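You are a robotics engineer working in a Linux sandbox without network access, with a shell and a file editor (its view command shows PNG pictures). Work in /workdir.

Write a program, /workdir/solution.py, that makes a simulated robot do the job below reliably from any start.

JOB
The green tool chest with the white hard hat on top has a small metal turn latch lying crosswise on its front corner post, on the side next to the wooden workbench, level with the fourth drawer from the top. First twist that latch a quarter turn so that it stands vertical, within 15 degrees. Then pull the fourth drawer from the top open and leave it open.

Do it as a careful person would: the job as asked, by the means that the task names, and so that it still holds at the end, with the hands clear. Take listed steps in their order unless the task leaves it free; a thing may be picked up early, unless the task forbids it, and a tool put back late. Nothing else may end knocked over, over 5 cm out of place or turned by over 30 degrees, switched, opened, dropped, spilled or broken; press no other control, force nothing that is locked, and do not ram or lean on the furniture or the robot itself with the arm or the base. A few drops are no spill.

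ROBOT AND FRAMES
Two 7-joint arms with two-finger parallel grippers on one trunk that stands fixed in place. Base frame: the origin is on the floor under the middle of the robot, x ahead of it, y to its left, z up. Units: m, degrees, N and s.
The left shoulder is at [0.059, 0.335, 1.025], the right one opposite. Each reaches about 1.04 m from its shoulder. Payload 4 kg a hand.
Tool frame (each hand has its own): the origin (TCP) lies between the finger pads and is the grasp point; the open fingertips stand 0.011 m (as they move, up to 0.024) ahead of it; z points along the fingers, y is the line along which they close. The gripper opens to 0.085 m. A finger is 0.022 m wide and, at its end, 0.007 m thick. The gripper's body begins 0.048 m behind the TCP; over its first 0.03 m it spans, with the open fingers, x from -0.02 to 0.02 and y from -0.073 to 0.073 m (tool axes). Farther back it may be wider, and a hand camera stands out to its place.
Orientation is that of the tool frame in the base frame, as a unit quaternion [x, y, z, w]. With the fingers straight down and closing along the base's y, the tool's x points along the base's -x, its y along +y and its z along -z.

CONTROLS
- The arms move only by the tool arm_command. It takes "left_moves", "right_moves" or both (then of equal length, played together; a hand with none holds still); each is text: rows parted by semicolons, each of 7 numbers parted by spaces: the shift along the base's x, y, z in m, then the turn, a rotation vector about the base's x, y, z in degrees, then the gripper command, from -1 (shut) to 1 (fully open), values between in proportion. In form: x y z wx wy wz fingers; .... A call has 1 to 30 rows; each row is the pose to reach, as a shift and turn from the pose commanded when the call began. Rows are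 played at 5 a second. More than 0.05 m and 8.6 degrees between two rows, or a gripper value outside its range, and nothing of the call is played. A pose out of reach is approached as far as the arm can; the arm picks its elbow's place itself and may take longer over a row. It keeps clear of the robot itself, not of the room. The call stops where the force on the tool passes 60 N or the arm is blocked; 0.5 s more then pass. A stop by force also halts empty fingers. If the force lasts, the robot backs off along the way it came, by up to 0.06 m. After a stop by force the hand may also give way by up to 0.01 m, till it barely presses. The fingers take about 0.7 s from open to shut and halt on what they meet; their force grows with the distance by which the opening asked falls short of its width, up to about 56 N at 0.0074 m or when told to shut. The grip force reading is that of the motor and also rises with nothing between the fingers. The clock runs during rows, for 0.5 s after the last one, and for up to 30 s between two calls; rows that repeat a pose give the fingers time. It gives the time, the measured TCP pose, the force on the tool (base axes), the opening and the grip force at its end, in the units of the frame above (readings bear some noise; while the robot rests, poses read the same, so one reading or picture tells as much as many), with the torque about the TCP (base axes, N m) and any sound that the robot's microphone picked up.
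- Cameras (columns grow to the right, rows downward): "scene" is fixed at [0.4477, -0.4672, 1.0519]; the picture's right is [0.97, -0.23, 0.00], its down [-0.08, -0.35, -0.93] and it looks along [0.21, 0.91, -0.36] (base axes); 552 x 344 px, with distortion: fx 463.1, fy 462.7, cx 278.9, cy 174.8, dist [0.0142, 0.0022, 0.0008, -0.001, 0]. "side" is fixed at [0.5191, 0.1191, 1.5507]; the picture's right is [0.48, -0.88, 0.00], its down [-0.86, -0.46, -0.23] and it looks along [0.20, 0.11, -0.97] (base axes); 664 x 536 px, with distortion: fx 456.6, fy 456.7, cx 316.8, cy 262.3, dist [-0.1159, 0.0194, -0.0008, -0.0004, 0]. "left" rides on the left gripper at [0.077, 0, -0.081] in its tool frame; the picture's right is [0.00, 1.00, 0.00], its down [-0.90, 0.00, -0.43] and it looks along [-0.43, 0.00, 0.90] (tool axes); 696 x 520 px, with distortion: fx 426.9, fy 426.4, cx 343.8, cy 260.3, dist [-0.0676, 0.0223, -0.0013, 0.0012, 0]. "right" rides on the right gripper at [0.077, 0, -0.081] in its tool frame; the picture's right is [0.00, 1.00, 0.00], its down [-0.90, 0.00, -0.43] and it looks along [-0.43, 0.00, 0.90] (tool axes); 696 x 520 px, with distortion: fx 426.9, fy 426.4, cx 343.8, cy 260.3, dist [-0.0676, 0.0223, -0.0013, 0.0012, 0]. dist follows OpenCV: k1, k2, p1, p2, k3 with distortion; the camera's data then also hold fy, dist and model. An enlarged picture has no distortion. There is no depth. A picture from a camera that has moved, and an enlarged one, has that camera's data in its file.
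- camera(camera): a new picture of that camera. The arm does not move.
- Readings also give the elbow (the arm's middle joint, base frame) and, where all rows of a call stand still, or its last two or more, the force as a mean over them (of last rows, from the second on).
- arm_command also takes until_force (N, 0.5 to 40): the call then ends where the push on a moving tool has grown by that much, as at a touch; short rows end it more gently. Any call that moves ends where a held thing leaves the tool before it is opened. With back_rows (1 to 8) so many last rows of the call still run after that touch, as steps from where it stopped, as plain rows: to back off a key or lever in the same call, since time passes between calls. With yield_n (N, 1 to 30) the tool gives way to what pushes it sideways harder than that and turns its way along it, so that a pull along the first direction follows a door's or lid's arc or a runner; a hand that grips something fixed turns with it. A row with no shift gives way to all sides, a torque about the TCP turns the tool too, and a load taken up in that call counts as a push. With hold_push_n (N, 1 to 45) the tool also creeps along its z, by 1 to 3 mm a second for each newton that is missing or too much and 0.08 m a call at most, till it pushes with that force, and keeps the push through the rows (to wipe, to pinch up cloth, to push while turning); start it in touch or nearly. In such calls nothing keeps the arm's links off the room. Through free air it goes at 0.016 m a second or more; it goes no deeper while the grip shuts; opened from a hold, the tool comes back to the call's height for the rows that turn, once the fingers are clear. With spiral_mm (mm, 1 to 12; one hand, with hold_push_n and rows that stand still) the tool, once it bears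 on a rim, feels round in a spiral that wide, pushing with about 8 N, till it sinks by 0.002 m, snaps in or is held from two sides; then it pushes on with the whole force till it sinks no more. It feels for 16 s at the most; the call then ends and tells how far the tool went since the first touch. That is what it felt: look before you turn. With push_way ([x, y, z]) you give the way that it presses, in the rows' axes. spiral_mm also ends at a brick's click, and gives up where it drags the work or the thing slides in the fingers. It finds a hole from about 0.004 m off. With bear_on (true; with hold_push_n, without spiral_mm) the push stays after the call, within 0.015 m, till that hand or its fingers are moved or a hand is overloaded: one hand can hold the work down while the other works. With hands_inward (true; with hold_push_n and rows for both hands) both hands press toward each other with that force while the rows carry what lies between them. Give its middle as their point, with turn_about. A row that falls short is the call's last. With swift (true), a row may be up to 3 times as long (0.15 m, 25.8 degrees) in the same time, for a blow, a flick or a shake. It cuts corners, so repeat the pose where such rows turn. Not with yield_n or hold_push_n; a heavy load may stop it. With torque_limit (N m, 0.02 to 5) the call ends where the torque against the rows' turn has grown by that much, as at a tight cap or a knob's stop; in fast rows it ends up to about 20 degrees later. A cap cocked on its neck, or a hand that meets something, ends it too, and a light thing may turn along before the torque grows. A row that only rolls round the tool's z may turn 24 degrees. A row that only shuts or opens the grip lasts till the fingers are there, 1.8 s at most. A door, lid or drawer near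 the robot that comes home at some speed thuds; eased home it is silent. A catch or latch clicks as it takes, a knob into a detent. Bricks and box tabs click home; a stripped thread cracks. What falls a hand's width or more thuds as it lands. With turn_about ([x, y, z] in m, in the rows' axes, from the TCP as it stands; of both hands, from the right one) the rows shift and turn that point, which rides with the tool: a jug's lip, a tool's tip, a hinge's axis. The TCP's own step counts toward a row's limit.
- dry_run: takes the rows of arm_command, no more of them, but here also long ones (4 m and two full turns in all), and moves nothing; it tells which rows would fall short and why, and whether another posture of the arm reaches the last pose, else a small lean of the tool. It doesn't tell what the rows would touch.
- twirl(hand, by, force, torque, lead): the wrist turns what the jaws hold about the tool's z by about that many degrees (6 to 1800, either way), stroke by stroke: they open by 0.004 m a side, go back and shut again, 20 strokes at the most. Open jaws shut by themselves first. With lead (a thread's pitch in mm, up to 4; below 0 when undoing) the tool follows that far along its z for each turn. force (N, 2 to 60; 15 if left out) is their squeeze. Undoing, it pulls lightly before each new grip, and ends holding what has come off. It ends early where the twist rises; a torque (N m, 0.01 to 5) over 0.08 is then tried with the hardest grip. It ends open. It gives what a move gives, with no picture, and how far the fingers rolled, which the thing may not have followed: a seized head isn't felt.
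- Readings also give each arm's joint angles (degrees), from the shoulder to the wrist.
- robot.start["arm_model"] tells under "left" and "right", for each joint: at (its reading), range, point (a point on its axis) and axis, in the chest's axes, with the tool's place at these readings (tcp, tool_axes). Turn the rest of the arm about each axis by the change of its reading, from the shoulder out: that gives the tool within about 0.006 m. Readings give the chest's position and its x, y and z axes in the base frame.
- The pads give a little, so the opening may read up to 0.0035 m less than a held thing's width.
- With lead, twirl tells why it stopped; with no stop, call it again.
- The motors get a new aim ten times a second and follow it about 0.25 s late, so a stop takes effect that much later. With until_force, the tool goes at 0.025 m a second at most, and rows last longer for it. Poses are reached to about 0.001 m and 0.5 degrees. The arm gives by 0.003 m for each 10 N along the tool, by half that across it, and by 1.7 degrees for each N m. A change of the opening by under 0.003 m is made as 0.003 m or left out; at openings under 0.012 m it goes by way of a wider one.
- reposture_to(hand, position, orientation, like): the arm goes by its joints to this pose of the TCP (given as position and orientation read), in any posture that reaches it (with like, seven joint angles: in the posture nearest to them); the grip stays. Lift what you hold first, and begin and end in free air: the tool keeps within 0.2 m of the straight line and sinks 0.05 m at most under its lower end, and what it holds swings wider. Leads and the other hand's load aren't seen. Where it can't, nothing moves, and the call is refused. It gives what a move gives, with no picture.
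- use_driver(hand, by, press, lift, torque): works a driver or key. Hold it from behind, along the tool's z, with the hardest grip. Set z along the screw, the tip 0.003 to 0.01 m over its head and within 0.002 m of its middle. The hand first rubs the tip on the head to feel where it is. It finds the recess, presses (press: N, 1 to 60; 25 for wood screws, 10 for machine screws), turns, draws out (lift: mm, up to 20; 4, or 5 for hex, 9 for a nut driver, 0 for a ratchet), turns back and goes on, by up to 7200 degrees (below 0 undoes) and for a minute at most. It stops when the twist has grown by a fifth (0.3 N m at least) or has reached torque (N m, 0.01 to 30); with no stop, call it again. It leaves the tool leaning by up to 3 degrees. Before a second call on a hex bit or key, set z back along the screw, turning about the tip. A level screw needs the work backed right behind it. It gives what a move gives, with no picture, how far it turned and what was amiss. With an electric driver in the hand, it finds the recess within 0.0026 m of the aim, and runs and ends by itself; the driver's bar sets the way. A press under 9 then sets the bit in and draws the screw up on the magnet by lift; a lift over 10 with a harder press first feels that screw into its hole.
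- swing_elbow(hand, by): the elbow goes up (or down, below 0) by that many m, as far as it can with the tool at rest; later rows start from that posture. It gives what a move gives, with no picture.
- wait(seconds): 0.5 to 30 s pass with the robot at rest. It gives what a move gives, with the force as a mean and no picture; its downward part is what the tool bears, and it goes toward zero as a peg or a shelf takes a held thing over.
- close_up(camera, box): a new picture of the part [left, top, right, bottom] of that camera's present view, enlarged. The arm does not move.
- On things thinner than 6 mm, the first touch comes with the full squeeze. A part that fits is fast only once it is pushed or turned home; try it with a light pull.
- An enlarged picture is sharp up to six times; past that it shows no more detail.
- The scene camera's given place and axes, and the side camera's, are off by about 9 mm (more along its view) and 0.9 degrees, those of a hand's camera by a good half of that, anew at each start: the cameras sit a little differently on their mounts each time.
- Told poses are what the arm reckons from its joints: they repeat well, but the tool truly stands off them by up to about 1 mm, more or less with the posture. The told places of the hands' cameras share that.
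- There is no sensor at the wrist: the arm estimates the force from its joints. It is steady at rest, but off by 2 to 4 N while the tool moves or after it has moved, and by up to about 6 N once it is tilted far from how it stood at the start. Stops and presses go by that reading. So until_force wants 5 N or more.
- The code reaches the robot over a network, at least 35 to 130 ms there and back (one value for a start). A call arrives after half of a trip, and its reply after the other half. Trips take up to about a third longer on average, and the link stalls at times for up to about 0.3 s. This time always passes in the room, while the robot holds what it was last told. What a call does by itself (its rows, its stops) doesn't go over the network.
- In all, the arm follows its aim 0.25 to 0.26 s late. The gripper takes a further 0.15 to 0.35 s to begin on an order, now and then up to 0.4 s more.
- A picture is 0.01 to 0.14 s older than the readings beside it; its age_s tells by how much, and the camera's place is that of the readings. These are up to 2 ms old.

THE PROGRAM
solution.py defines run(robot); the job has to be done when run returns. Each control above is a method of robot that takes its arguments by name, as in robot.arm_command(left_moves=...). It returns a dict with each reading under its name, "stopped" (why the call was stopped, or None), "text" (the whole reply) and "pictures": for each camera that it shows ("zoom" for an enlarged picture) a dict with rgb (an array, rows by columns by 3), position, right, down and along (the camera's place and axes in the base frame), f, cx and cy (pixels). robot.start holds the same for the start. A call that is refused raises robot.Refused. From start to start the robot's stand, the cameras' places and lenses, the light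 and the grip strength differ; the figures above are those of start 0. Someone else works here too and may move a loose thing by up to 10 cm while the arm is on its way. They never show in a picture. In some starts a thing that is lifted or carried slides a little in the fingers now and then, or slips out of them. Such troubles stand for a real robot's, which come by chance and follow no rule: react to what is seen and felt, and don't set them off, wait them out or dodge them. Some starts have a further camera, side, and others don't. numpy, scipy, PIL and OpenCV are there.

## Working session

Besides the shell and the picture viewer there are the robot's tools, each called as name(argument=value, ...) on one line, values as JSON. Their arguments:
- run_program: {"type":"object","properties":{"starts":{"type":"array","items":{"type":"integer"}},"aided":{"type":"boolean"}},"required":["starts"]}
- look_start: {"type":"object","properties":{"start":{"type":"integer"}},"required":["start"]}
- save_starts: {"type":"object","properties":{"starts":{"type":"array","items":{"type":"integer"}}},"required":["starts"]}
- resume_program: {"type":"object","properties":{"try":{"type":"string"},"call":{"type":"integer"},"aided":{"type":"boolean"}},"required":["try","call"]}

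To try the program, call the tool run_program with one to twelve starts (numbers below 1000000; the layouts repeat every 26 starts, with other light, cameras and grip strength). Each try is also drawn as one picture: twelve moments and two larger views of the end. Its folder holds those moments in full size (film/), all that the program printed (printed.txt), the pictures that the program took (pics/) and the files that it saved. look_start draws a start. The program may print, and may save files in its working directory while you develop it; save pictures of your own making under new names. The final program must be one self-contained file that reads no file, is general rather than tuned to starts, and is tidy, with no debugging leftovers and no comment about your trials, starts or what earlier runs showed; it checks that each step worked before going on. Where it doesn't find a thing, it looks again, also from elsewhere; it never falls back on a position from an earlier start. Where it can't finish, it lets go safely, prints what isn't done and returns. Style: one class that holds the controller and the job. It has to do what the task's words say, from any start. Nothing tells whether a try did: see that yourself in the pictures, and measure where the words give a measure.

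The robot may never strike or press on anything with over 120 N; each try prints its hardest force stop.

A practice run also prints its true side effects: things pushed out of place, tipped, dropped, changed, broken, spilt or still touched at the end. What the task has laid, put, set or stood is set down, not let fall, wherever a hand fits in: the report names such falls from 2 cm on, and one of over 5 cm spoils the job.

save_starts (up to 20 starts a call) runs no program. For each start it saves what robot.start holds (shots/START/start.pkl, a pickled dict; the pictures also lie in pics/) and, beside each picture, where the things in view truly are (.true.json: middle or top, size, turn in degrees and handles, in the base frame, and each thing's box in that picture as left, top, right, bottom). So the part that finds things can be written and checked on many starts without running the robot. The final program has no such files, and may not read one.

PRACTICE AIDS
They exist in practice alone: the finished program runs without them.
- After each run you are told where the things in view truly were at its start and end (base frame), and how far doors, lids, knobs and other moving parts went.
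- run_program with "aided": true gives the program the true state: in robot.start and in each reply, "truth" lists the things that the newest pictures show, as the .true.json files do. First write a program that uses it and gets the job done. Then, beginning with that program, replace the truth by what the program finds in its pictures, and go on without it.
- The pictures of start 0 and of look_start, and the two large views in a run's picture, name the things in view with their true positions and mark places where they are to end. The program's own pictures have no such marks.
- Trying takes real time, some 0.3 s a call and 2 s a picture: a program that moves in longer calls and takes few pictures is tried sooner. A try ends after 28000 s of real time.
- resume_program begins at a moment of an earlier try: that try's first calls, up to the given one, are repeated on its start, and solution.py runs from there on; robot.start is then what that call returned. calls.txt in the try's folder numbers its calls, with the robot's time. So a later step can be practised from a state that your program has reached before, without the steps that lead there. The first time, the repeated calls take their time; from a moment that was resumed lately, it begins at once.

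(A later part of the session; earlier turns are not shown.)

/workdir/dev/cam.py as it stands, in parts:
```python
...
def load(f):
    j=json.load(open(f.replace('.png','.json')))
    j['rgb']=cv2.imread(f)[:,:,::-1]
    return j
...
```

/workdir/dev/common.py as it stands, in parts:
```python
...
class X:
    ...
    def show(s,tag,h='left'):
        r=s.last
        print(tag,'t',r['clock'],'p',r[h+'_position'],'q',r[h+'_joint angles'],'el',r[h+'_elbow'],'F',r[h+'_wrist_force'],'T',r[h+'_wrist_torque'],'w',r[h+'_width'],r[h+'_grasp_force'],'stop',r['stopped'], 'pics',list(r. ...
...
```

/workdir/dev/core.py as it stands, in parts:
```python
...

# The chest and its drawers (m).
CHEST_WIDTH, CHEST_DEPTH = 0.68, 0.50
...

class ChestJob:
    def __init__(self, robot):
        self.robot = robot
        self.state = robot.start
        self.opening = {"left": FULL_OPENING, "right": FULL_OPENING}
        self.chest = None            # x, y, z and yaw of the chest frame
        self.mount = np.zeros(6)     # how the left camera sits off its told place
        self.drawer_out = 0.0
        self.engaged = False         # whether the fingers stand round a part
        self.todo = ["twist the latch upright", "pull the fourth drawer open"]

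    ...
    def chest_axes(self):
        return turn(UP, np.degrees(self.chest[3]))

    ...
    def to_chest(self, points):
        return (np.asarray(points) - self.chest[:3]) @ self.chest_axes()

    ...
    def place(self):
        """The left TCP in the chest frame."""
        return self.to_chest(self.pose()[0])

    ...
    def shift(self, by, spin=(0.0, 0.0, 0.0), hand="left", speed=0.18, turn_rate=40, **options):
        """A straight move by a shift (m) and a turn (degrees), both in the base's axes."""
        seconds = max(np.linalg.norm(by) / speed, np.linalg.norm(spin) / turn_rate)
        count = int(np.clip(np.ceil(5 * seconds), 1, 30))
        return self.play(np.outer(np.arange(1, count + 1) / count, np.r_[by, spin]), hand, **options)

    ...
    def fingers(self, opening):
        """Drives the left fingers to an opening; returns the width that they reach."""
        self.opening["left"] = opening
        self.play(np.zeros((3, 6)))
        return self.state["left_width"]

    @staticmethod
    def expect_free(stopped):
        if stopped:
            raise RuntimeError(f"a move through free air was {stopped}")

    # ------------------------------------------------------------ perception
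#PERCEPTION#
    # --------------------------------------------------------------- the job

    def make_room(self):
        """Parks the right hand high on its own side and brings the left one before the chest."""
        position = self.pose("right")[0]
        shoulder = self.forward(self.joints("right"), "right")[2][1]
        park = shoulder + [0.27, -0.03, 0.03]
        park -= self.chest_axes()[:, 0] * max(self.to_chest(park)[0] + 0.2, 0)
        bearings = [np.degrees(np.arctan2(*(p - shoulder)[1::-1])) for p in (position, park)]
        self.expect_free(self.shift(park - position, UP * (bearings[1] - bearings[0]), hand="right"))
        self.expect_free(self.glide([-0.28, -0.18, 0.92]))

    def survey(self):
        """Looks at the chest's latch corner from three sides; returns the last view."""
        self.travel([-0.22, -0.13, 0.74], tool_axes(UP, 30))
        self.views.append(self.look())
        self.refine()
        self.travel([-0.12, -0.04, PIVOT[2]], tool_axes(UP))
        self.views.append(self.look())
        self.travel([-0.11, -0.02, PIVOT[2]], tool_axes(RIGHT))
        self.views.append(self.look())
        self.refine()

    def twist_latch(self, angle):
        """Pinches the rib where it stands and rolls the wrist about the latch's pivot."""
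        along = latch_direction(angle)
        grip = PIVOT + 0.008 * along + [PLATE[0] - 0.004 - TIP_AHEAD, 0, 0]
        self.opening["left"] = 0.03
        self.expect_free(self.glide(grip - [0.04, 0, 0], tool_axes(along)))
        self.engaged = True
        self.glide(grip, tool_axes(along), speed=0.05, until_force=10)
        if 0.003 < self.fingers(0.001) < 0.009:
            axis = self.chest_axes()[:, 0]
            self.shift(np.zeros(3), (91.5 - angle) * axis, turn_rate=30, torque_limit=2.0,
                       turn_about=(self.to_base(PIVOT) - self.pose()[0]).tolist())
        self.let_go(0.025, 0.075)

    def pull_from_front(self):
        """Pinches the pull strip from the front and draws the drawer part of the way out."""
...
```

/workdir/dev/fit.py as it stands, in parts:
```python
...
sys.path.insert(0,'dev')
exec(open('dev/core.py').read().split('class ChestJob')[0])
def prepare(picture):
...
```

```bash
cd /workdir && cp dev/core.py dev/core_v1.py && python - <<'E'
s=open('dev/core.py').read()
head,rest=s.split('class ChestJob:')
body,job=rest.split('    # ------------------------------------------------------------ perception')

head=head[:head.index('# The chest and its drawers')]+'''# The chest and its drawers (m). Each drawer has a bent metal strip as its pull.
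CHEST_WIDTH, CHEST_DEPTH = 0.68, 0.50
CHEST_BOTTOM, CHEST_TOP = 0.125, 0.96
PULL_BOTTOMS = np.array([0.9035, 0.810, 0.717, 0.6237, 0.530, 0.325])
PULL_HEIGHT, PULL_DEPTH, PULL_INSET = 0.0232, 0.0355, 0.049
PANEL_THICKNESS = 0.018
FOURTH_PULL_Z = PULL_BOTTOMS[3] + PULL_HEIGHT / 2
FOURTH_TOP = 0.650

# The latch: a flat plate that turns about a pivot and carries a rib to pinch.
PIVOT = np.array([-0.007, -0.011, 0.585])
PLATE_LENGTH, PLATE_HALF_WIDTH, RIB_THICKNESS = 0.040, 0.007, 0.006

# The robot.
FULL_OPENING = 0.085
TIP_AHEAD = 0.024
TRUNK_ROOM = 0.16
MOUNT_SPREAD = np.array([0.005, 0.005, 0.008, 0.01, 0.01, 0.01])

# The job.
UPRIGHT, LATCH_TOLERANCE = 90.0, 7.0
GRIP_Y = -0.14
FIRST_PULL, ROOM_FROM_ABOVE, FULL_PULL = 0.14, 0.125, 0.36
ATTEMPTS = 3

AHEAD, LEFT, UP = np.eye(3)
RIGHT = -LEFT


def turn(axis, degrees):
    """Rotation matrix about a unit axis."""
    return cv2.Rodrigues(np.radians(degrees) * np.asarray(axis, float))[0]


def rotation_vector(matrix):
    return Rotation.from_matrix(matrix).as_rotvec()


def tool_axes(camera_side, pitch=0.0):
    """Tool axes in the chest frame: fingers toward the chest, then pitched down."""
    return turn(LEFT, pitch) @ np.c_[camera_side, np.cross(AHEAD, camera_side), AHEAD]


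def latch_direction(angle):
    """The way that the latch points: 0 degrees is crosswise, 90 straight down."""
    return turn(AHEAD, angle) @ RIGHT


def box_distance(points, low, high):
    return np.linalg.norm(points - np.clip(points, low, high), axis=1)


def make_view(picture):
    """A picture's camera data, with maps of how green and how bright it is."""
    rgb = cv2.GaussianBlur(picture["rgb"].astype(np.float32), (0, 0), 1.0)
    red, green, blue = np.moveaxis(np.log(rgb + 8), 2, 0)
    return {
        "paint": np.clip(np.minimum(green - red, 2 * (green - blue) + 0.05) / 0.3, -1, 1),
        "bright": rgb[..., 0],
        "green": 3 * (rgb[..., 1] - rgb[..., 0]),
        "lens": np.array([[picture["f"], 0, picture["cx"]],
                          [0, picture.get("fy", picture["f"]), picture["cy"]], [0, 0, 1]]),
        "dist": np.array(picture.get("dist", np.zeros(5)), float),
        "position": np.array(picture["position"]),
        "axes": np.transpose([picture["right"], picture["down"], picture["along"]]),
    }


def sample(image, pixels):
    return map_coordinates(image, [pixels[..., 1], pixels[..., 0]], order=1, mode="nearest")


def project(view, points, chest, mount):
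    """Pixels of chest points in a hand camera's view, and which of them lie above the fingers."""
    base = points @ turn(UP, np.degrees(chest[3])).T + chest[:3]
    local = ((base - view["position"]) @ view["axes"] - mount[:3]) @ cv2.Rodrigues(mount[3:])[0]
    x, y = (local[:, :2] / np.maximum(local[:, 2:], 0.01)).T
    square = x * x + y * y
    k1, k2, p1, p2, k3 = view["dist"]
    scale = 1 + square * (k1 + square * (k2 + square * k3))
    bent = np.c_[x * scale + 2 * p1 * x * y + p2 * (square + 2 * x * x),
                 y * scale + 2 * p2 * x * y + p1 * (square + 2 * y * y)]
    pixels = bent * view["lens"].diagonal()[:2] + view["lens"][:2, 2]
    inside = np.all((pixels > 4) & (pixels < np.array(view["paint"].shape[::-1]) - 5), axis=1)
    return pixels, inside & (local[:, 2] > 0.03) & (square < 1.5) & (y < 0.08)


def sight_lines(view, spacing):
    """A spread of a view's rays, as rows of origin, direction and greenness."""
    height, width = view["paint"].shape
    count = height * width // spacing ** 2
    pixels = np.random.default_rng(0).integers(0, [width, height], (count, 2))
    flat = cv2.undistortPoints(pixels.astype(float)[:, None], view["lens"], view["dist"])[:, 0]
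    return np.c_[np.tile(view["position"], (count, 1)), np.c_[flat, np.ones(count)] @ view["axes"].T,
                 view["paint"][pixels[:, 1], pixels[:, 0]]]


def best_front(views, spacing, yaws, depths, cell):
    """The upright plane that best shows the chest's pattern of green paint and metal strips.

    Returns its score, and the plane as a chest pose (x, y, z, yaw).
    """
    rays = np.concatenate([sight_lines(view, spacing) for view in views])
    cells, span = round(4 / cell), round(CHEST_WIDTH / cell)
    best_score, best_pose = -np.inf, None
    for yaw in yaws:
        axes = turn(UP, np.degrees(yaw))
        facing = rays[rays[:, 3:6] @ axes[:, 0] > 0.02]
        origins, slopes, paint = facing[:, :3] @ axes, facing[:, 3:6] @ axes, facing[:, 6]
        slopes /= slopes[:, :1]
        for depth in depths:
            ahead = depth - origins[:, 0]
            heights = origins[:, 2] + ahead * slopes[:, 2]
            near = (ahead > 0.05) & (heights > CHEST_BOTTOM) & (heights < CHEST_TOP + 0.1)
            across, heights, green = (origins[:, 1] + ahead * slopes[:, 1])[near], heights[near], paint[near]
            before = (heights - PULL_DEPTH * slopes[near, 2])[:, None]
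            on_pull = np.any((before > PULL_BOTTOMS)
                             & (np.minimum(before, heights[:, None]) < PULL_BOTTOMS + PULL_HEIGHT), axis=1)
            votes = np.where(on_pull, 0.3 - 0.7 * np.abs(green), (green - 0.1) * (heights < CHEST_TOP))
            sums = np.cumsum(np.bincount(np.clip((across + 2) // cell, 0, cells - 1).astype(int), votes, cells))
            scores = (sums[span:-1] - sums[:-span - 1]) * spacing ** 2
            if scores.max() > best_score:
                corner = axes @ [depth, (scores.argmax() + span + 1) * cell - 2, 0]
                best_score, best_pose = scores.max(), np.r_[corner, yaw]
    return best_score, best_pose


def model_edges(eye):
    """The front's edges that show from a place: (map, start, end, way the map falls, samples)."""
    front, end = -PULL_DEPTH, -PULL_INSET
    for bottom in PULL_BOTTOMS:
        top = bottom + PULL_HEIGHT
        yield "bright", [front, end, bottom + 0.004], [front, end, top - 0.004], LEFT, 8
        yield "bright", [front, end - 0.005, bottom], [front, -CHEST_WIDTH / 2, bottom], -UP, 30
        if eye[2] < top:
            yield "bright", [front, end - 0.005, top], [front, -CHEST_WIDTH / 2, top], UP, 30
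    if eye[1] < 0:
        yield "green", [0, 0, PIVOT[2] - 0.3], [0, 0, PIVOT[2] + 0.3], LEFT, 40


'''
body=body.replace('''        self.drawer_out = 0.0
''','''        self.views = []              # the left camera's views that the fit rests on
        self.drawer_out = 0.0        # how far the fourth drawer may stand out
''')
new='''    # ------------------------------------------------------------ perception

    def look(self, camera="left"):
        return make_view(self.robot.camera(camera=camera)["pictures"][camera])

    def find_chest(self):
        """Searches all views for the chest's front; the left hand looks round if they lack it."""
        views = [make_view(picture) for picture in self.robot.start["pictures"].values()]
        if self.search_room(views):
            return
        position, rotation = self.pose()
        self.expect_free(self.shift(UP * max(CHEST_TOP + 0.2 - position[2], 0)))
        for heading in (0, -45, 45):
            goal = turn(UP, heading) @ turn(LEFT, -25) @ rotation
            self.expect_free(self.shift(np.zeros(3), np.degrees(rotation_vector(goal @ self.pose()[1].T))))
            views.append(self.look())
            if self.search_room(views):
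                self.expect_free(self.shift(np.zeros(3), np.degrees(rotation_vector(rotation @ goal.T))))
                return
        raise RuntimeError("the tool chest was not found")

    def search_room(self, views):
        self.chest = best_front(views, 14, np.radians(np.arange(-120, 121, 3)), np.arange(0.3, 1.4, 0.02), 0.01)[1]
        return self.search_near(views)

    def search_near(self, views):
        """Settles the chest's pose near where it is thought to be; tells whether its front shows there."""
        yaws = self.chest[3] + np.radians(np.arange(-4, 4.1, 0.5))
        depths = self.chest[:3] @ self.chest_axes()[:, 0] + np.arange(-0.05, 0.05, 0.004)
        score, pose = best_front(views, 6, yaws, depths, 0.002)
        if score < LEAST_PAINT:
            return False
        self.chest = pose
        return True

    def match_edges(self, view, reach):
        """Seeks the model's edges within reach pixels: rows of chest point, pixel and edge normal.

        Also returns how many points were sought.
        """
        rows, sought = [np.empty((0, 7))], 0
        offsets = np.arange(-reach - 3, reach + 3.1, 0.25)
        for channel, start, end, falling, count in model_edges(self.to_chest(view["position"])):
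            points = np.linspace(start, end, count)
            pixels, seen = project(view, points, self.chest, self.mount)
            if not seen.any():
                continue
            points, pixels = points[seen], pixels[seen]
            along, outward = (project(view, points + 0.002 * way, self.chest, self.mount)[0] - pixels
                              for way in (np.subtract(end, start), falling))
            normals = along[:, ::-1] * [1, -1] / np.linalg.norm(along, axis=1, keepdims=True)
            normals *= np.sign((normals * outward).sum(axis=1, keepdims=True))
            profiles = sample(view[channel], pixels[:, None] + normals[:, None] * offsets[:, None])
            falls = -4 * gaussian_filter1d(profiles, 3, axis=1, order=1)[:, 12:-12]
            found = offsets[12:-12][falls.argmax(axis=1)]
            good = (falls.max(axis=1) > 4) & (np.abs(found) < reach)
            rows.append(np.c_[points, pixels + normals * found[:, None], normals][good])
            sought += len(points)
        return np.concatenate(rows), sought

    def refine(self):
        """Fits the chest's pose and the camera's mount to the edges; tells whether the views agree."""
        def misses(fit):
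            return [((project(view, rows[:, :3], fit[:4], fit[4:])[0] - rows[:, 3:5]) * rows[:, 5:]).sum(axis=1)
                    for view, (rows, _) in zip(self.views, matches)]

        def costs(fit):
            edges = reach / 4 * np.arcsinh(4 / reach * np.concatenate(misses(fit))) / 1.5
            return np.r_[edges, fit[2] / 0.0005, (fit[:4] - guess) / 0.1, fit[4:] / MOUNT_SPREAD]

        before = self.chest, self.mount
        guess = self.chest
        for reach in (32, 16, 8, 4, 3):
            matches = [self.match_edges(view, reach) for view in self.views]
            fit = least_squares(costs, np.r_[self.chest, self.mount], x_scale=0.01).x
            self.chest, self.mount = fit[:4], fit[4:]
        shares = [np.sum(np.abs(miss) < 2) / max(sought, 30) for miss, (_, sought) in zip(misses(fit), matches)]
        self.shares = shares
        if min(shares) < 0.5:
            self.chest, self.mount = before
        return min(shares) >= 0.5

    def values_at(self, view, channel, points):
        """The mean of a view's map over chest points, or NaN if most of them are out of sight."""
        pixels, seen = project(view, points, self.chest, self.mount)
        return sample(view[channel], pixels[seen]).mean() if seen.mean() > 0.5 else np.nan

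    def latch_angle(self, view):
        """The angle at which the plate's outline parts metal from paint best, or None."""
        def outline(margin, along):
            across = (PLATE_HALF_WIDTH + margin) * np.cross(AHEAD, along)
            sides = np.outer(np.linspace(0.018, PLATE_LENGTH - 0.003, 8), along)
            tip = (PLATE_LENGTH + margin) * along + np.outer([-0.004, 0, 0.004], np.cross(AHEAD, along))
            return PIVOT + np.r_[sides + across, sides - across, tip]

        angles = np.arange(-20.0, 111.0)
        contrasts = np.nan_to_num([
            self.values_at(view, "paint", outline(0.0015, along)) - self.values_at(view, "paint", outline(-0.0015, along))
            for along in map(latch_direction, angles)])
        self.contrasts = contrasts
        best = angles[contrasts > 0.8 * contrasts.max()]
        return float(np.median(best)) if contrasts.max() > 0.25 else None

    def drawer_extension(self, view):
        """How far the fourth drawer stands out in a view from above, or None.

        An open drawer shows a dark tray, the green top of its front and the bright pull in a row.
        """
        def strip(channel, x, z=FOURTH_TOP):
            return self.values_at(view, channel, np.linspace([x, GRIP_Y - 0.06, z], [x, GRIP_Y + 0.03, z], 10))

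        places = np.arange(-FULL_PULL - 0.09, 0.03, 0.001)
        bright = np.log(np.array([strip("bright", x) for x in places]) + 8)
        paint = np.array([strip("paint", x) for x in places])
        panel, pull = round(1000 * PANEL_THICKNESS), round(1000 * PULL_DEPTH)
        fronts = np.arange(pull, len(places) - panel - 25)
        scores = np.nan_to_num([
            [paint[i + 2:i + panel - 2].mean() - paint[i - pull + 3:i - 2].mean(),
             paint[i + 2:i + panel - 2].mean() - paint[i + panel + 2:i + panel + 25].mean(),
             bright[i - pull + 3:i - 2].mean() - bright[i + panel + 2:i + panel + 25].mean()] for i in fronts])
        scores = scores.sum(axis=1) * (scores.min(axis=1) > 0.4)
        self.scores = scores
        return -np.median(places[fronts[scores > 0.95 * scores.max()]]) if scores.any() else None

    # --------------------------------------------------------------- the job
'''
open('dev/core.py','w').write(head.replace('MOUNT_SPREAD = ','LEAST_PAINT = 12000\nMOUNT_SPREAD = ')+'class ChestJob:'+body+new+job.split('# --------------------------------------------------------------- the job\n')[1])
E
cat > dev/off.py <<'E'
import pickle,glob,sys,time,types
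exec(open('dev/core.py').read())
def truth(start):
    b=[t for t in start['truth'] if t['name'].startswith('turn bolt')][0]
    yaw=np.arctan2(b['axis'][1],b['axis'][0])
    p=np.array(b['pivot'])+turn(UP,np.degrees(yaw))@[0.004,0.011,0]
    return np.array([p[0],p[1],0,yaw])
def runs(pat='runs/00[78]_start*/log.pkl'):
    for f in sorted(glob.glob(pat)):
        L=pickle.load(open(f,'rb'))
        yield f.split('/')[1],truth(L[0][2]),L,[make_view(r['pictures']['left']) for n,k,r in L if n=='camera']
def err(j,T):
    return np.r_[(j.chest[:3]-T[:3])@turn(UP,np.degrees(T[3]))*1000,np.degrees(j.chest[3]-T[3])]
np.set_printoptions(precision=1,suppress=True,linewidth=220)
if __name__=='__main__':
  for name,T,L,V in runs():
    j=ChestJob(types.SimpleNamespace(start=L[0][2]));t0=time.time()
    j.find_chest();e0=err(j,T)
    ok=j.search_near(V[:1]);e1=err(j,T)
    j.views=V[:1];j.refine();e2=err(j,T);s1=j.shares
    j.views=V[:3];j.refine();e3=err(j,T);s3=j.shares
    a0=j.latch_angle(V[2]);c0=j.contrasts.max();a1=j.latch_angle(V[3]);c1=j.contrasts.max()
    j.views=V[:4];j.refine();e4=err(j,T);s4=j.shares
    d1=j.drawer_extension(V[4]);k1=j.scores.max();d2=j.drawer_extension(V[5]);k2=j.scores.max()
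    tr=[[t['now'] for t in r['truth'] if t['name'].startswith('fourth')] for n,k,r in L if n=='camera']
    print(name,e0,e1,e2,e3,e4,np.array(s1+s3+s4)*100,'\n    latch',a0,a1,'%.2f %.2f'%(c0,c1),'drawer',np.array([d1-tr[4][0],d2-tr[5][0]])*1000,'%.2f %.2f'%(k1,k2),'t %.1f'%(time.time()-t0))
E
python dev/off.py
```

```text
007_start1 [-1.  0.  0.  0.] [-3.4 -6.2  0.   0.5] [13.9 -0.2 -0.1  1.1] [13.9 -0.2 -0.1  1.1] [-0.4 -1.4 -0.  -0.2] [ 68.8  48.5 100.   83.6  98.5 100.   95.2  97.4] 
    latch 16.0 103.5 0.37 0.33 drawer [4.2 3.5] 3.35 3.00 t 2.2
007_start2 [-3.6  4.2  0.  -0.5] [-5.7 -3.8  0.  -0.5] [-6.4 -6.8  0.  -0.2] [-0.4 -0.4  0.  -0.1] [-0.5 -0.5 -0.2 -0.1] [ 98.5  98.5  93.3  98.3  98.5  93.3 100.   94.3] 
    latch 1.5 90.0 1.13 0.82 drawer [4.1 3.7] 3.76 3.20 t 1.8
007_start5 [-2.  -4.1  0.  -1. ] [ 8.2 11.8  0.  -1. ] [-0.4  1.1  0.1 -0.3] [-1.4 -0.8  0.  -0.1] [-1.4 -1.  -0.  -0.1] [ 98.5  98.5  96.7  98.1  98.5  93.3  98.1 100. ] 
    latch 1.5 90.0 1.02 0.97 drawer [4.4 3.4] 3.55 3.94 t 1.8
008_start12 [-5.8 10.   0.  -1. ] [ 0.3  5.1  0.  -0.5] [-1.4  2.2  0.  -0.2] [-1.5  0.3 -0.1 -0.1] [-1.3  0.2 -0.  -0.1] [ 98.5  98.5 100.   98.2  98.5 100.   98.2  97.1] 
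    latch 1.0 90.5 0.97 0.92 drawer [3.7 4.5] 3.13 2.77 t 1.9
008_start14 [-2.1  1.4  0.   0.5] [ 6.4  4.1  0.  -0.5] [-0.6 -0.1  0.   0.1] [-0.7  1.   1.   0.1] [-0.6  1.   1.1  0. ] [ 98.5  98.5 100.  100.   98.5  96.7 100.  100. ] 
    latch 1.5 91.0 1.03 1.01 drawer [3.1 3.4] 3.33 2.84 t 1.9
008_start16 [ -4.8 -24.9   0.    1. ] [ 5.7  0.4  0.  -1. ] [ 5.3 -2.5  0.  -0.5] [-0.3 -0.2  0.4 -0.2] [-0.1 -0.3  0.3 -0.2] [ 98.5  98.5 100.  100.   98.5  96.7 100.  100. ] 
    latch 1.5 90.0 1.32 0.86 drawer [4.3 4.8] 3.49 2.98 t 1.7
008_start22 [ 2.  -0.1  0.  -1. ] [-6.6 -1.3  0.   1. ] [-5.5  7.1  0.   0.5] [-1.1  0.3  0.5  0. ] [-1.1  0.2  0.3  0.1] [ 98.5  98.5 100.  100.   98.5 100.  100.  100. ] 
    latch 1.5 90.5 1.07 0.99 drawer [4.4 4.3] 3.75 3.29 t 1.7
008_start3 [-10.2  -4.6   0.    1.5] [ 0.6 -8.1  0.   0.5] [0.1 1.1 0.  0.1] [-0.9 -0.5 -0.4 -0.1] [-0.8 -0.6 -0.5 -0.1] [ 98.5  98.5 100.  100.   98.5 100.   98.2  94.4] 
    latch 1.5 90.0 1.22 0.97 drawer [4.8 4.8] 3.43 3.12 t 1.7
008_start4 [-1. -6.  0.  0.] [-7.5 -4.2  0.   0.5] [-5.7  0.4 -0.  -0.1] [-0.2 -0.5 -0.  -0.1] [-0.6 -0.2 -0.1 -0. ] [ 98.5  98.5 100.  100.   98.5 100.  100.   91.4] 
    latch 0.5 92.0 1.19 0.85 drawer [4.  3.7] 3.93 3.68 t 1.7
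008_start6 [ 3.6  4.1  0.  -0.5] [-3.  2.  0.  0.] [-5.5  0.5  0.   0.4] [-1.3  1.3  0.5  0. ] [-1.2  1.3  0.5 -0. ] [ 98.5  98.5 100.   98.3  98.5 100.   98.3 100. ] 
    latch 0.5 91.0 1.19 0.87 drawer [4.1 4.1] 3.31 2.94 t 1.6
008_start7 [-5.5 -2.2  0.   0.5] [0.5 3.9 0.  0.5] [14.1 13.8 -0.1  1.4] [-1.2  0.1  0.1  0. ] [-1.1 -0.1  0.1 -0. ] [ 66.7  89.6 100.  100.   98.5 100.  100.  100. ] 
    latch 1.5 89.5 1.12 1.04 drawer [4.6 4.6] 3.58 3.28 t 1.9
008_start8 [-6.  -6.6  0.   0.5] [-6.  -6.6  0.   0.5] [-0.1 -6.3  0.  -0.5] [-0.8 -0.3  0.  -0.1] [-0.5 -0.5  0.  -0.1] [ 97.7  97.7  96.7 100.   97.7  96.7 100.  100. ] 
    latch 1.5 90.0 1.29 1.03 drawer [4.3 4.9] 4.16 3.46 t 1.8
008_start9 [ 3.6  4.1  0.  -0.5] [-3.  4.  0.  0.] [-5.5  4.4  0.   0.5] [-0.6  1.2 -0.4  0. ] [-0.9  1.3 -0.8  0.1] [ 98.5  98.5  93.3 100.   98.5  96.7 100.  100. ] 
    latch 1.5 90.5 1.17 0.85 drawer [6.  5.4] 3.28 2.96 t 1.8
```

```bash
cd /workdir && cat > dev/prof.py <<'E'
from off import *
P=[];B=[]
for name,T,L,V in runs():
    j=ChestJob(types.SimpleNamespace(start=L[0][2]));j.chest=T.copy();j.views=V[:4];j.refine()
    tr=[[t['now'] for t in r['truth'] if t['name'].startswith('fourth')] for n,k,r in L if n=='camera']
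    for i in (4,5):
        xs=np.arange(-0.044,0.034,0.002)
        P.append([j.values_at(V[i],'paint',np.linspace([x-tr[i][0],-0.2,0.65],[x-tr[i][0],-0.11,0.65],10)) for x in xs])
        B.append([j.values_at(V[i],'bright',np.linspace([x-tr[i][0],-0.2,0.65],[x-tr[i][0],-0.11,0.65],10)) for x in xs])
P=np.array(P);B=np.array(B)
for k,x in enumerate(xs):print('%.0f  paint %.2f [%.2f %.2f]  bright %.0f [%.0f %.0f]'%(x*1000,P[:,k].mean(),P[:,k].min(),P[:,k].max(),B[:,k].mean(),B[:,k].min(),B[:,k].max()))
E
python dev/prof.py
```

```text
-44  paint -0.96 [-1.00 -0.87]  bright 124 [102 175]
-42  paint -0.96 [-1.00 -0.86]  bright 123 [104 179]
-40  paint -0.96 [-1.00 -0.84]  bright 122 [104 179]
-38  paint -0.91 [-1.00 -0.44]  bright 122 [101 165]
-36  paint -0.29 [-0.90 -0.01]  bright 176 [140 236]
-34  paint -0.10 [-0.46 0.06]  bright 207 [159 254]
-32  paint -0.11 [-0.46 0.06]  bright 205 [160 255]
-30  paint -0.11 [-0.46 0.06]  bright 205 [157 255]
-28  paint -0.11 [-0.46 0.06]  bright 203 [156 254]
-26  paint -0.11 [-0.46 0.06]  bright 203 [156 254]
-24  paint -0.11 [-0.46 0.06]  bright 201 [156 254]
-22  paint -0.11 [-0.46 0.06]  bright 201 [154 254]
-20  paint -0.11 [-0.47 0.06]  bright 200 [154 254]
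-18  paint -0.11 [-0.46 0.06]  bright 200 [154 255]
-16  paint -0.11 [-0.46 0.06]  bright 199 [152 254]
-14  paint -0.12 [-0.46 0.06]  bright 198 [153 254]
-12  paint -0.12 [-0.46 0.06]  bright 198 [153 254]
-10  paint -0.12 [-0.47 0.06]  bright 196 [150 255]
-8  paint -0.12 [-0.46 0.06]  bright 193 [144 254]
-6  paint -0.12 [-0.46 0.06]  bright 191 [148 254]
-4  paint 0.02 [-0.39 0.66]  bright 181 [101 253]
-2  paint 0.58 [0.29 0.95]  bright 127 [84 200]
0  paint 0.89 [0.64 1.00]  bright 102 [65 165]
2  paint 0.96 [0.77 1.00]  bright 94 [59 148]
4  paint 0.96 [0.79 1.00]  bright 93 [59 146]
6  paint 0.97 [0.81 1.00]  bright 92 [58 146]
8  paint 0.97 [0.81 1.00]  bright 93 [59 146]
10  paint 0.81 [0.54 0.99]  bright 101 [66 158]
12  paint 0.39 [0.03 0.72]  bright 80 [19 154]
14  paint -0.08 [-0.58 0.36]  bright 33 [14 65]
16  paint -0.19 [-0.63 0.03]  bright 37 [16 67]
18  paint -0.18 [-0.63 0.03]  bright 42 [17 80]
20  paint -0.17 [-0.61 0.05]  bright 45 [20 89]
22  paint -0.17 [-0.65 0.04]  bright 47 [25 89]
24  paint -0.17 [-0.60 0.03]  bright 50 [28 89]
26  paint -0.17 [-0.57 0.02]  bright 52 [29 90]
28  paint -0.17 [-0.56 0.03]  bright 53 [30 90]
30  paint -0.17 [-0.55 0.02]  bright 54 [31 90]
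32  paint -0.16 [-0.57 0.02]  bright 54 [33 91]
```

```bash
cd /workdir && python - <<'E'
s=open('dev/core.py').read()
def rep(a,b):
    global s
    assert s.count(a)==1,(s.count(a),a)
    s=s.replace(a,b)
rep('''        "bright": rgb[..., 0],
        "green": 3 * (rgb[..., 1] - rgb[..., 0]),
''','''        "green": rgb[..., 1] - rgb[..., 0],
        "bright": red,
''')
a=s.index('def model_edges');b=s.index('class ChestJob')
s=s[:a]+'''def model_edges(eye):
    """The rims of the green paint that show from a place: start, end, way to the paint, samples."""
    front, end = -PULL_DEPTH, -PULL_INSET
    for bottom in PULL_BOTTOMS:
        top = bottom + PULL_HEIGHT
        yield [front, end, bottom + 0.004], [front, end, top - 0.004], LEFT, 8
        yield [front, end - 0.005, bottom], [front, -CHEST_WIDTH / 2, bottom], -UP, 30
        if eye[2] < top:
            yield [front, end - 0.005, top], [front, -CHEST_WIDTH / 2, top], UP, 30
    if eye[1] < 0:
        yield [0, 0, PIVOT[2] - 0.3], [0, 0, PIVOT[2] + 0.3], RIGHT, 40


'''+s[b:]
a=s.index('    def match_edges');b=s.index('    def refine')
s=s[:a]+'''    def match_edges(self, view, reach):
        """Seeks the model's edges within reach pixels of where they should show.

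        Returns rows of chest point, pixel and edge normal, and how many points were sought.
        """
        rows, sought = [np.empty((0, 7))], 0
        offsets = np.arange(-reach - 3, reach + 3.1, 0.25)
        for start, end, to_paint, count in model_edges(self.to_chest(view["position"])):
            points = np.linspace(start, end, count)
            pixels, seen = project(view, points, self.chest, self.mount)
            if not seen.any():
                continue
            points, pixels = points[seen], pixels[seen]
            along, inward = (project(view, points + 0.002 * way, self.chest, self.mount)[0] - pixels
                             for way in (np.subtract(end, start), to_paint))
            normals = along[:, ::-1] * [1, -1] / np.linalg.norm(along, axis=1, keepdims=True)
            normals *= np.sign((normals * inward).sum(axis=1, keepdims=True))
            profiles = sample(view["green"], pixels[:, None] + normals[:, None] * offsets[:, None])
            rises = 4 * gaussian_filter1d(profiles, 4, axis=1, order=1)[:, 12:-12]
            found = offsets[12:-12][rises.argmax(axis=1)]
            good = (rises.max(axis=1) > 1.5) & (np.abs(found) < reach)
            rows.append(np.c_[points, pixels + normals * found[:, None], normals][good])
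            sought += len(points)
        return np.concatenate(rows), sought

'''+s[b:]
a=s.index('        def strip(channel');b=s.index('    # --------------------------------------------------------------- the job')
s=s[:a]+'''        def band(channel, out, start, end):
            grid = np.mgrid[start - out:end - out:8j, GRIP_Y - 0.06:GRIP_Y + 0.03:8j].reshape(2, -1).T
            return self.mean_at(view, channel, np.c_[grid, np.full(len(grid), FOURTH_TOP)])

        pull, panel, tray = (-0.033, -0.006), (0.0, 0.010), (0.016, 0.040)
        outs = np.arange(0.04, FULL_PULL + 0.03, 0.001)
        contrasts = np.nan_to_num([[band("paint", out, *panel) - band("paint", out, *pull),
                                    band("paint", out, *panel) - band("paint", out, *tray),
                                    band("bright", out, *pull) - band("bright", out, *tray)] for out in outs])
        scores = contrasts.sum(axis=1) * (contrasts.min(axis=1) > 0.4)
        self.scores = scores
        return np.median(outs[scores > 0.9 * scores.max()]) if scores.any() else None

'''+s[b:]
s=s.replace('values_at','mean_at')
open('dev/core.py','w').write(s)
E
python dev/off.py
```

```text
007_start1 [-1.  0.  0.  0.] [-3.4 -6.2  0.   0.5] [ 1.4 -6.2 -0.  -0. ] [-0.5 -1.2 -0.  -0.3] [-0.3 -1.4 -0.1 -0.3] [98.5 98.5 96.7 98.4 98.5 96.7 98.4 97.3] 
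    latch 1.0 90.0 1.15 1.01 drawer [-0.3  0. ] 3.49 3.13 t 2.4
007_start2 [-3.6  4.2  0.  -0.5] [-5.7 -3.8  0.  -0.5] [-6.8 -6.7  0.  -0.2] [-0.2 -0.6 -0.1 -0.2] [-0.4 -0.5 -0.3 -0.1] [98.5 98.5 93.3 98.3 98.5 93.3 98.2 91.4] 
    latch 1.5 91.0 1.13 0.83 drawer [0.1 0.2] 3.85 3.36 t 2.2
007_start5 [-2.  -4.1  0.  -1. ] [ 8.2 11.8  0.  -1. ] [-0.6  1.3  0.1 -0.4] [-1.1 -0.8 -0.3 -0.3] [-1.1 -0.9 -0.3 -0.3] [ 98.5  98.5  93.3  96.3  98.5  93.3  96.3 100. ] 
    latch 0.5 90.5 1.01 0.99 drawer [ 0.4 -0.1] 3.66 4.09 t 2.3
008_start12 [-5.8 10.   0.  -1. ] [ 0.3  5.1  0.  -0.5] [-0.8  2.7  0.  -0.2] [-2.   0.4 -0.2 -0.1] [-1.6  0.3 -0.2 -0.2] [ 98.5  98.5 100.   98.2  98.5 100.   98.2  97.1] 
    latch 0.5 90.0 0.96 0.94 drawer [-0.8  0. ] 3.27 2.88 t 2.2
008_start14 [-2.1  1.4  0.   0.5] [ 6.4  4.1  0.  -0.5] [ 0.2  0.4  0.  -0. ] [-0.3  1.   0.9 -0.1] [-0.2  1.   0.9 -0.1] [ 98.5  98.5  96.7 100.   98.5  96.7 100.  100. ] 
    latch 0.5 91.0 1.03 1.00 drawer [-0.4 -0.1] 3.44 2.99 t 2.2
008_start16 [ -4.8 -24.9   0.    1. ] [ 5.7  0.4  0.  -1. ] [ 5.3 -2.4  0.  -0.6] [-0.3 -0.2  0.3 -0.2] [-0.1 -0.4  0.3 -0.2] [ 98.5  98.5  96.7 100.   98.5  96.7 100.   94.4] 
    latch 0.5 90.0 1.32 0.86 drawer [0.3 0.3] 3.65 3.16 t 2.1
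008_start22 [ 2.  -0.1  0.  -1. ] [-6.6 -1.3  0.   1. ] [-5.7  7.1 -0.   0.5] [-1.   0.2  0.3 -0. ] [-1.   0.2  0.2  0. ] [ 98.5  98.5  96.7 100.   98.5 100.  100.  100. ] 
    latch 1.5 90.5 1.07 0.98 drawer [0.9 0.3] 3.88 3.44 t 2.0
008_start3 [-10.2  -4.6   0.    1.5] [ 0.6 -8.1  0.   0.5] [0.4 1.4 0.  0.1] [-1.2 -0.5 -0.5 -0.1] [-1.  -0.6 -0.6 -0.1] [ 98.5  98.5 100.   98.2  98.5 100.   98.2  94.4] 
    latch 0.5 90.0 1.21 0.97 drawer [0.3 0.3] 3.51 3.23 t 2.2
008_start4 [-1. -6.  0.  0.] [-7.5 -4.2  0.   0.5] [-5.7  0.5 -0.  -0.1] [-0.3 -0.5 -0.1 -0.1] [-0.6 -0.3 -0.1 -0.1] [ 98.5  98.5 100.   98.3  98.5 100.  100.   68.6] 
    latch 0.5 92.0 1.19 0.84 drawer [0.  0.2] 4.05 3.82 t 2.2
008_start6 [ 3.6  4.1  0.  -0.5] [-3.  2.  0.  0.] [-5.2  0.8  0.   0.4] [-1.5  1.2  0.3 -0. ] [-1.5  1.3  0.4 -0.1] [ 98.5  98.5  96.7  98.3  98.5  96.7  98.3 100. ] 
    latch 0.5 91.0 1.19 0.87 drawer [-0.4 -0.4] 3.48 3.10 t 2.1
008_start7 [-5.5 -2.2  0.   0.5] [0.5 3.9 0.  0.5] [-2.9  5.   0.   0.5] [-1.2  0.1 -0.  -0. ] [-0.9 -0.1 -0.1 -0. ] [ 98.5  98.5 100.  100.   98.5 100.  100.  100. ] 
    latch 0.5 90.0 1.13 1.03 drawer [0.6 0.6] 3.69 3.40 t 2.3
008_start8 [-6.  -6.6  0.   0.5] [-6.  -6.6  0.   0.5] [-0.1 -6.2  0.  -0.5] [-0.7 -0.3 -0.1 -0.1] [-0.5 -0.5 -0.  -0.2] [ 97.7  97.7  96.7 100.   97.7  96.7 100.  100. ] 
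    latch 1.5 90.0 1.29 1.02 drawer [-0.2  0.9] 4.35 3.73 t 2.2
008_start9 [ 3.6  4.1  0.  -0.5] [-3.  4.  0.  0.] [-5.5  4.5  0.   0.4] [-0.6  1.1 -0.5 -0. ] [-0.7  1.2 -0.7 -0. ] [ 98.5  98.5  93.3 100.   98.5  96.7 100.   78.8] 
    latch 0.5 91.0 1.17 0.85 drawer [2.5 1.4] 3.35 3.04 t 2.3
```

save_starts(starts=[26,27,28,29,30,31,32,33,34,35,36,37,38,39,40,41,42,43,44,45])

```text
shots/26: start.pkl, pics/000_scene.true.json, pics/000_right.true.json, pics/000_left.true.json, pics/000_side.true.json
shots/27: start.pkl, pics/000_scene.true.json, pics/000_right.true.json, pics/000_left.true.json, pics/000_side.true.json
shots/28: start.pkl, pics/000_scene.true.json, pics/000_right.true.json, pics/000_left.true.json, pics/000_side.true.json
shots/29: start.pkl, pics/000_scene.true.json, pics/000_right.true.json, pics/000_left.true.json, pics/000_side.true.json
shots/30: start.pkl, pics/000_scene.true.json, pics/000_right.true.json, pics/000_left.true.json, pics/000_side.true.json
shots/31: start.pkl, pics/000_scene.true.json, pics/000_right.true.json, pics/000_left.true.json, pics/000_side.true.json
shots/32: start.pkl, pics/000_scene.true.json, pics/000_right.true.json, pics/000_left.true.json, pics/000_side.true.json
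shots/33: start.pkl, pics/000_scene.true.json, pics/000_right.true.json, pics/000_left.true.json, pics/000_side.true.json
shots/34: start.pkl, pics/000_scene.true.json, pics/000_right.true.json, pics/000_left.true.json, pics/000_side.true.json
shots/35: start.pkl, pics/000_scene.true.json, pics/000_right.true.json, pics/000_left.true.json, pics/000_side.true.json
shots/36: start.pkl, pics/000_scene.true.json, pics/000_right.true.json, pics/000_left.true.json, pics/000_side.true.json
shots/37: start.pkl, pics/000_scene.true.json, pics/000_right.true.json, pics/000_left.true.json, pics/000_side.true.json
shots/38: start.pkl, pics/000_scene.true.json, pics/000_right.true.json, pics/000_left.true.json, pics/000_side.true.json
shots/39: start.pkl, pics/000_scene.true.json, pics/000_right.true.json, pics/000_left.true.json, pics/000_side.true.json
shots/40: start.pkl, pics/000_scene.true.json, pics/000_right.true.json, pics/000_left.true.json, pics/000_side.true.json
shots/41: start.pkl, pics/000_scene.true.json, pics/000_right.true.json, pics/000_left.true.json, pics/000_side.true.json
shots/42: start.pkl, pics/000_scene.true.json, pics/000_right.true.json, pics/000_left.true.json, pics/000_side.true.json
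shots/43: start.pkl, pics/000_scene.true.json, pics/000_right.true.json, pics/000_left.true.json, pics/000_side.true.json
shots/44: start.pkl, pics/000_scene.true.json, pics/000_right.true.json, pics/000_left.true.json, pics/000_side.true.json
shots/45: start.pkl, pics/000_scene.true.json, pics/000_right.true.json, pics/000_left.true.json, pics/000_side.true.json
```

```bash
cd /workdir && ls shots | wc -l && cat > dev/starts.py <<'E'
from off import *
import json,os
np.set_printoptions(precision=2,suppress=True,linewidth=220)
for i in sorted(map(int,os.listdir('shots'))):
    if len(sys.argv)>1 and i<int(sys.argv[1]):continue
    s=pickle.load(open(f'shots/{i}/start.pkl','rb'))
    T=truth({'truth':[t for f in glob.glob(f'shots/{i}/pics/*.true.json') for t in json.load(open(f))['things']]})
    j=ChestJob(types.SimpleNamespace(start=s))
    V={k:make_view(p) for k,p in s['pictures'].items()}
    out=[]
    for cams in (list(V),[c for c in V if c!='side']):
        v=[V[c] for c in cams];ok=j.search_room(v)
        sc=best_front(v,6,[j.chest[3]],[j.chest[:3]@j.chest_axes()[:,0]],0.002)[0]
        out.append('%s %s %dk'%(ok,err(j,T)[[0,1,3]].round(0),sc/1000))
    j.chest=T
    print(i,len(V),T[:2],*out,'L',j.place(),'R',j.to_chest(j.pose('right')[0]))
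E
python dev/starts.py
```

```text
46
0 4 [0.9  0.52] True [-14.   4.   1.] 99k True [-18.   1.   1.] 86k L [-0.56 -0.09  0.81] R [-0.44 -0.49  0.86]
1 4 [0.9  0.52] True [-1.  0.  0.] 104k True [-0.  0. -0.] 82k L [-0.46  0.04  0.91] R [-0.44 -0.53  0.86]
2 4 [ 0.72 -0.2 ] True [-4.  4. -1.] 96k True [-4.  4. -1.] 92k L [-0.36 -0.13  0.89] R [-0.11 -0.37  0.9 ]
3 4 [0.9  0.52] True [-10.  -5.   2.] 88k True [-18.  -7.   2.] 80k L [-0.49 -0.07  0.9 ] R [-0.44 -0.48  0.85]
4 4 [0.9  0.52] True [-1. -6.  0.] 82k True [-1. -6.  0.] 76k L [-0.48  0.01  0.87] R [-0.44 -0.54  0.83]
5 4 [ 0.72 -0.13] True [-2. -4. -1.] 91k True [-2. -4. -1.] 85k L [-0.28 -0.09  0.82] R [-0.14 -0.41  0.89]
6 4 [0.9  0.52] True [ 4.  4. -0.] 76k True [-10.   2.   0.] 74k L [-0.46 -0.01  0.84] R [-0.44 -0.55  0.84]
7 4 [0.9  0.52] True [-5. -2.  0.] 74k True [-5. -2.  0.] 67k L [-0.35  0.03  0.91] R [-0.44 -0.5   0.9 ]
8 4 [ 0.72 -0.2 ] True [-6. -7.  1.] 51k True [-6. -7.  1.] 47k L [-0.31 -0.06  0.84] R [-0.11 -0.41  0.85]
9 4 [0.9  0.52] True [ 4.  4. -0.] 95k True [-1.  2.  0.] 74k L [-0.44 -0.07  0.91] R [-0.44 -0.52  0.82]
10 4 [0.9  0.52] True [-10.  -9.   2.] 77k True [-10.  -7.   2.] 70k L [-0.44 -0.07  0.8 ] R [-0.44 -0.54  0.84]
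11 4 [0.9  0.52] True [ 2. -0.  0.] 63k True [-5.  6.  0.] 54k L [-0.52 -0.13  0.83] R [-0.44 -0.49  0.86]
12 4 [ 0.72 -0.13] True [-6. 10. -1.] 103k True [-6. 10. -1.] 90k L [-0.25 -0.    0.81] R [-0.14 -0.39  0.87]
13 4 [0.9  0.52] True [-10.   2.   0.] 107k True [-14.   2.   1.] 96k L [-0.55 -0.1   0.87] R [-0.44 -0.52  0.82]
14 4 [ 0.72 -0.2 ] True [-2.  1.  1.] 116k True [-2.  1.  1.] 105k L [-0.33 -0.04  0.87] R [-0.11 -0.41  0.9 ]
15 4 [0.9  0.52] True [ 4. 10. -0.] 94k True [ 4. 10. -0.] 88k L [-0.46 -0.08  0.88] R [-0.44 -0.5   0.8 ]
16 4 [ 0.72 -0.2 ] True [ -5. -25.   1.] 92k True [-5. -9.  1.] 84k L [-0.3  -0.07  0.84] R [-0.11 -0.35  0.83]
17 4 [0.9  0.52] True [-5. -4.  0.] 87k True [-10.  -6.   1.] 74k L [-0.55 -0.1   0.82] R [-0.44 -0.55  0.81]
18 4 [ 0.72 -0.2 ] True [1. 6. 0.] 81k True [-12.   1.   1.] 67k L [-0.34 -0.03  0.81] R [-0.11 -0.42  0.83]
19 4 [0.9  0.52] True [-6. -0.  0.] 92k True [-14.  -1.   2.] 87k L [-0.52 -0.13  0.81] R [-0.44 -0.52  0.81]
20 4 [ 0.72 -0.2 ] True [-8. -3.  1.] 98k True [-8. -1.  1.] 92k L [-0.31 -0.06  0.87] R [-0.11 -0.4   0.84]
21 4 [0.9  0.52] True [3. 0. 0.] 89k True [-1. -2.  0.] 76k L [-0.52 -0.13  0.83] R [-0.44 -0.47  0.85]
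22 4 [ 0.72 -0.13] True [ 2. -0. -1.] 51k True [ 2. -0. -1.] 44k L [-0.28 -0.09  0.87] R [-0.14 -0.36  0.82]
23 4 [ 0.72 -0.2 ] True [-3.  4. -0.] 108k True [-3.  8. -0.] 102k L [-0.35 -0.02  0.86] R [-0.11 -0.35  0.85]
24 4 [ 0.72 -0.2 ] True [-7. -4.  0.] 87k True [-4. -2. -1.] 74k L [-0.29 -0.08  0.86] R [-0.11 -0.38  0.86]
25 4 [ 0.72 -0.2 ] True [-10. -13.   1.] 101k True [-13. -25.   1.] 92k L [-0.35 -0.02  0.86] R [-0.11 -0.36  0.87]
26 4 [0.9  0.52] True [-1.  0.  0.] 78k True [-10.  -2.   1.] 74k L [-0.36  0.    0.91] R [-0.44 -0.53  0.82]
27 4 [0.9  0.52] True [-10.  -6.   1.] 100k True [-10.  -6.   1.] 96k L [-0.5  -0.06  0.87] R [-0.52 -0.48  0.9 ]
28 4 [ 0.72 -0.2 ] True [-3.  2.  0.] 116k True [-3.  2.  0.] 111k L [-0.3  -0.07  0.82] R [-0.11 -0.33  0.88]
29 4 [0.9  0.52] True [-5. -4.  0.] 83k True [-5. -4.  0.] 78k L [-0.36  0.05  0.9 ] R [-0.44 -0.47  0.86]
30 4 [0.9  0.52] True [-0. -2. -0.] 91k True [-0. -2. -0.] 78k L [-0.48  0.01  0.88] R [-0.44 -0.54  0.82]
31 4 [ 0.72 -0.13] True [-2. 21. -1.] 116k True [-1. 25. -1.] 109k L [-0.31 -0.06  0.86] R [-0.14 -0.43  0.83]
32 4 [0.9  0.52] True [-19.   1.   2.] 83k True [-19.   1.   2.] 79k L [-0.47 -0.04  0.84] R [-0.44 -0.5   0.85]
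33 4 [0.9  0.52] True [-5.  0.  0.] 83k True [-9.  0.  0.] 69k L [-0.54 -0.05  0.87] R [-0.44 -0.49  0.83]
34 4 [ 0.72 -0.2 ] True [-10.   1.   1.] 102k True [-10.   1.   1.] 99k L [-0.34 -0.03  0.86] R [-0.11 -0.41  0.85]
35 4 [0.9  0.52] True [-9. -8.  1.] 93k True [-9. -4.  0.] 86k L [-0.34 -0.01  0.89] R [-0.44 -0.51  0.86]
36 4 [0.9  0.52] True [-9.  2.  0.] 75k True [-9.  2.  0.] 68k L [-0.48 -0.1   0.86] R [-0.44 -0.52  0.89]
37 4 [0.9  0.52] True [ 0.  2. -1.] 96k True [ 0.  2. -1.] 87k L [-0.35  0.01  0.9 ] R [-0.44 -0.5   0.87]
38 4 [ 0.72 -0.13] True [ 2.  5. -1.] 88k True [ 2.  3. -1.] 84k L [-0.27  0.05  0.91] R [-0.14 -0.37  0.82]
39 4 [0.9  0.52] True [-4. -2. -1.] 102k True [-9. -2.  0.] 92k L [-0.49 -0.07  0.9 ] R [-0.44 -0.49  0.88]
40 4 [ 0.72 -0.2 ] True [-0. -3. -1.] 105k True [ 4. -2. -1.] 94k L [-0.33 -0.04  0.89] R [-0.1  -0.37  0.89]
41 4 [0.9  0.52] True [ 9. -4. -2.] 82k True [-4. -4. -0.] 78k L [-0.35  0.02  0.87] R [-0.44 -0.51  0.87]
42 4 [ 0.72 -0.2 ] True [ -8. -22.  -1.] 95k True [-11. -16.   0.] 90k L [-0.35 -0.02  0.87] R [-0.11 -0.33  0.91]
43 4 [0.9  0.52] True [-1.  4.  0.] 89k True [-5. 12.  0.] 77k L [-0.45 -0.03  0.81] R [-0.44 -0.54  0.87]
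44 4 [ 0.72 -0.2 ] True [-2. -1.  1.] 80k True [-2. -1.  1.] 75k L [-0.32 -0.05  0.84] R [-0.11 -0.35  0.85]
45 4 [0.9  0.52] True [-2.  6.  0.] 112k True [3. 6. 0.] 101k L [-0.52 -0.13  0.83] R [-0.44 -0.55  0.88]
```

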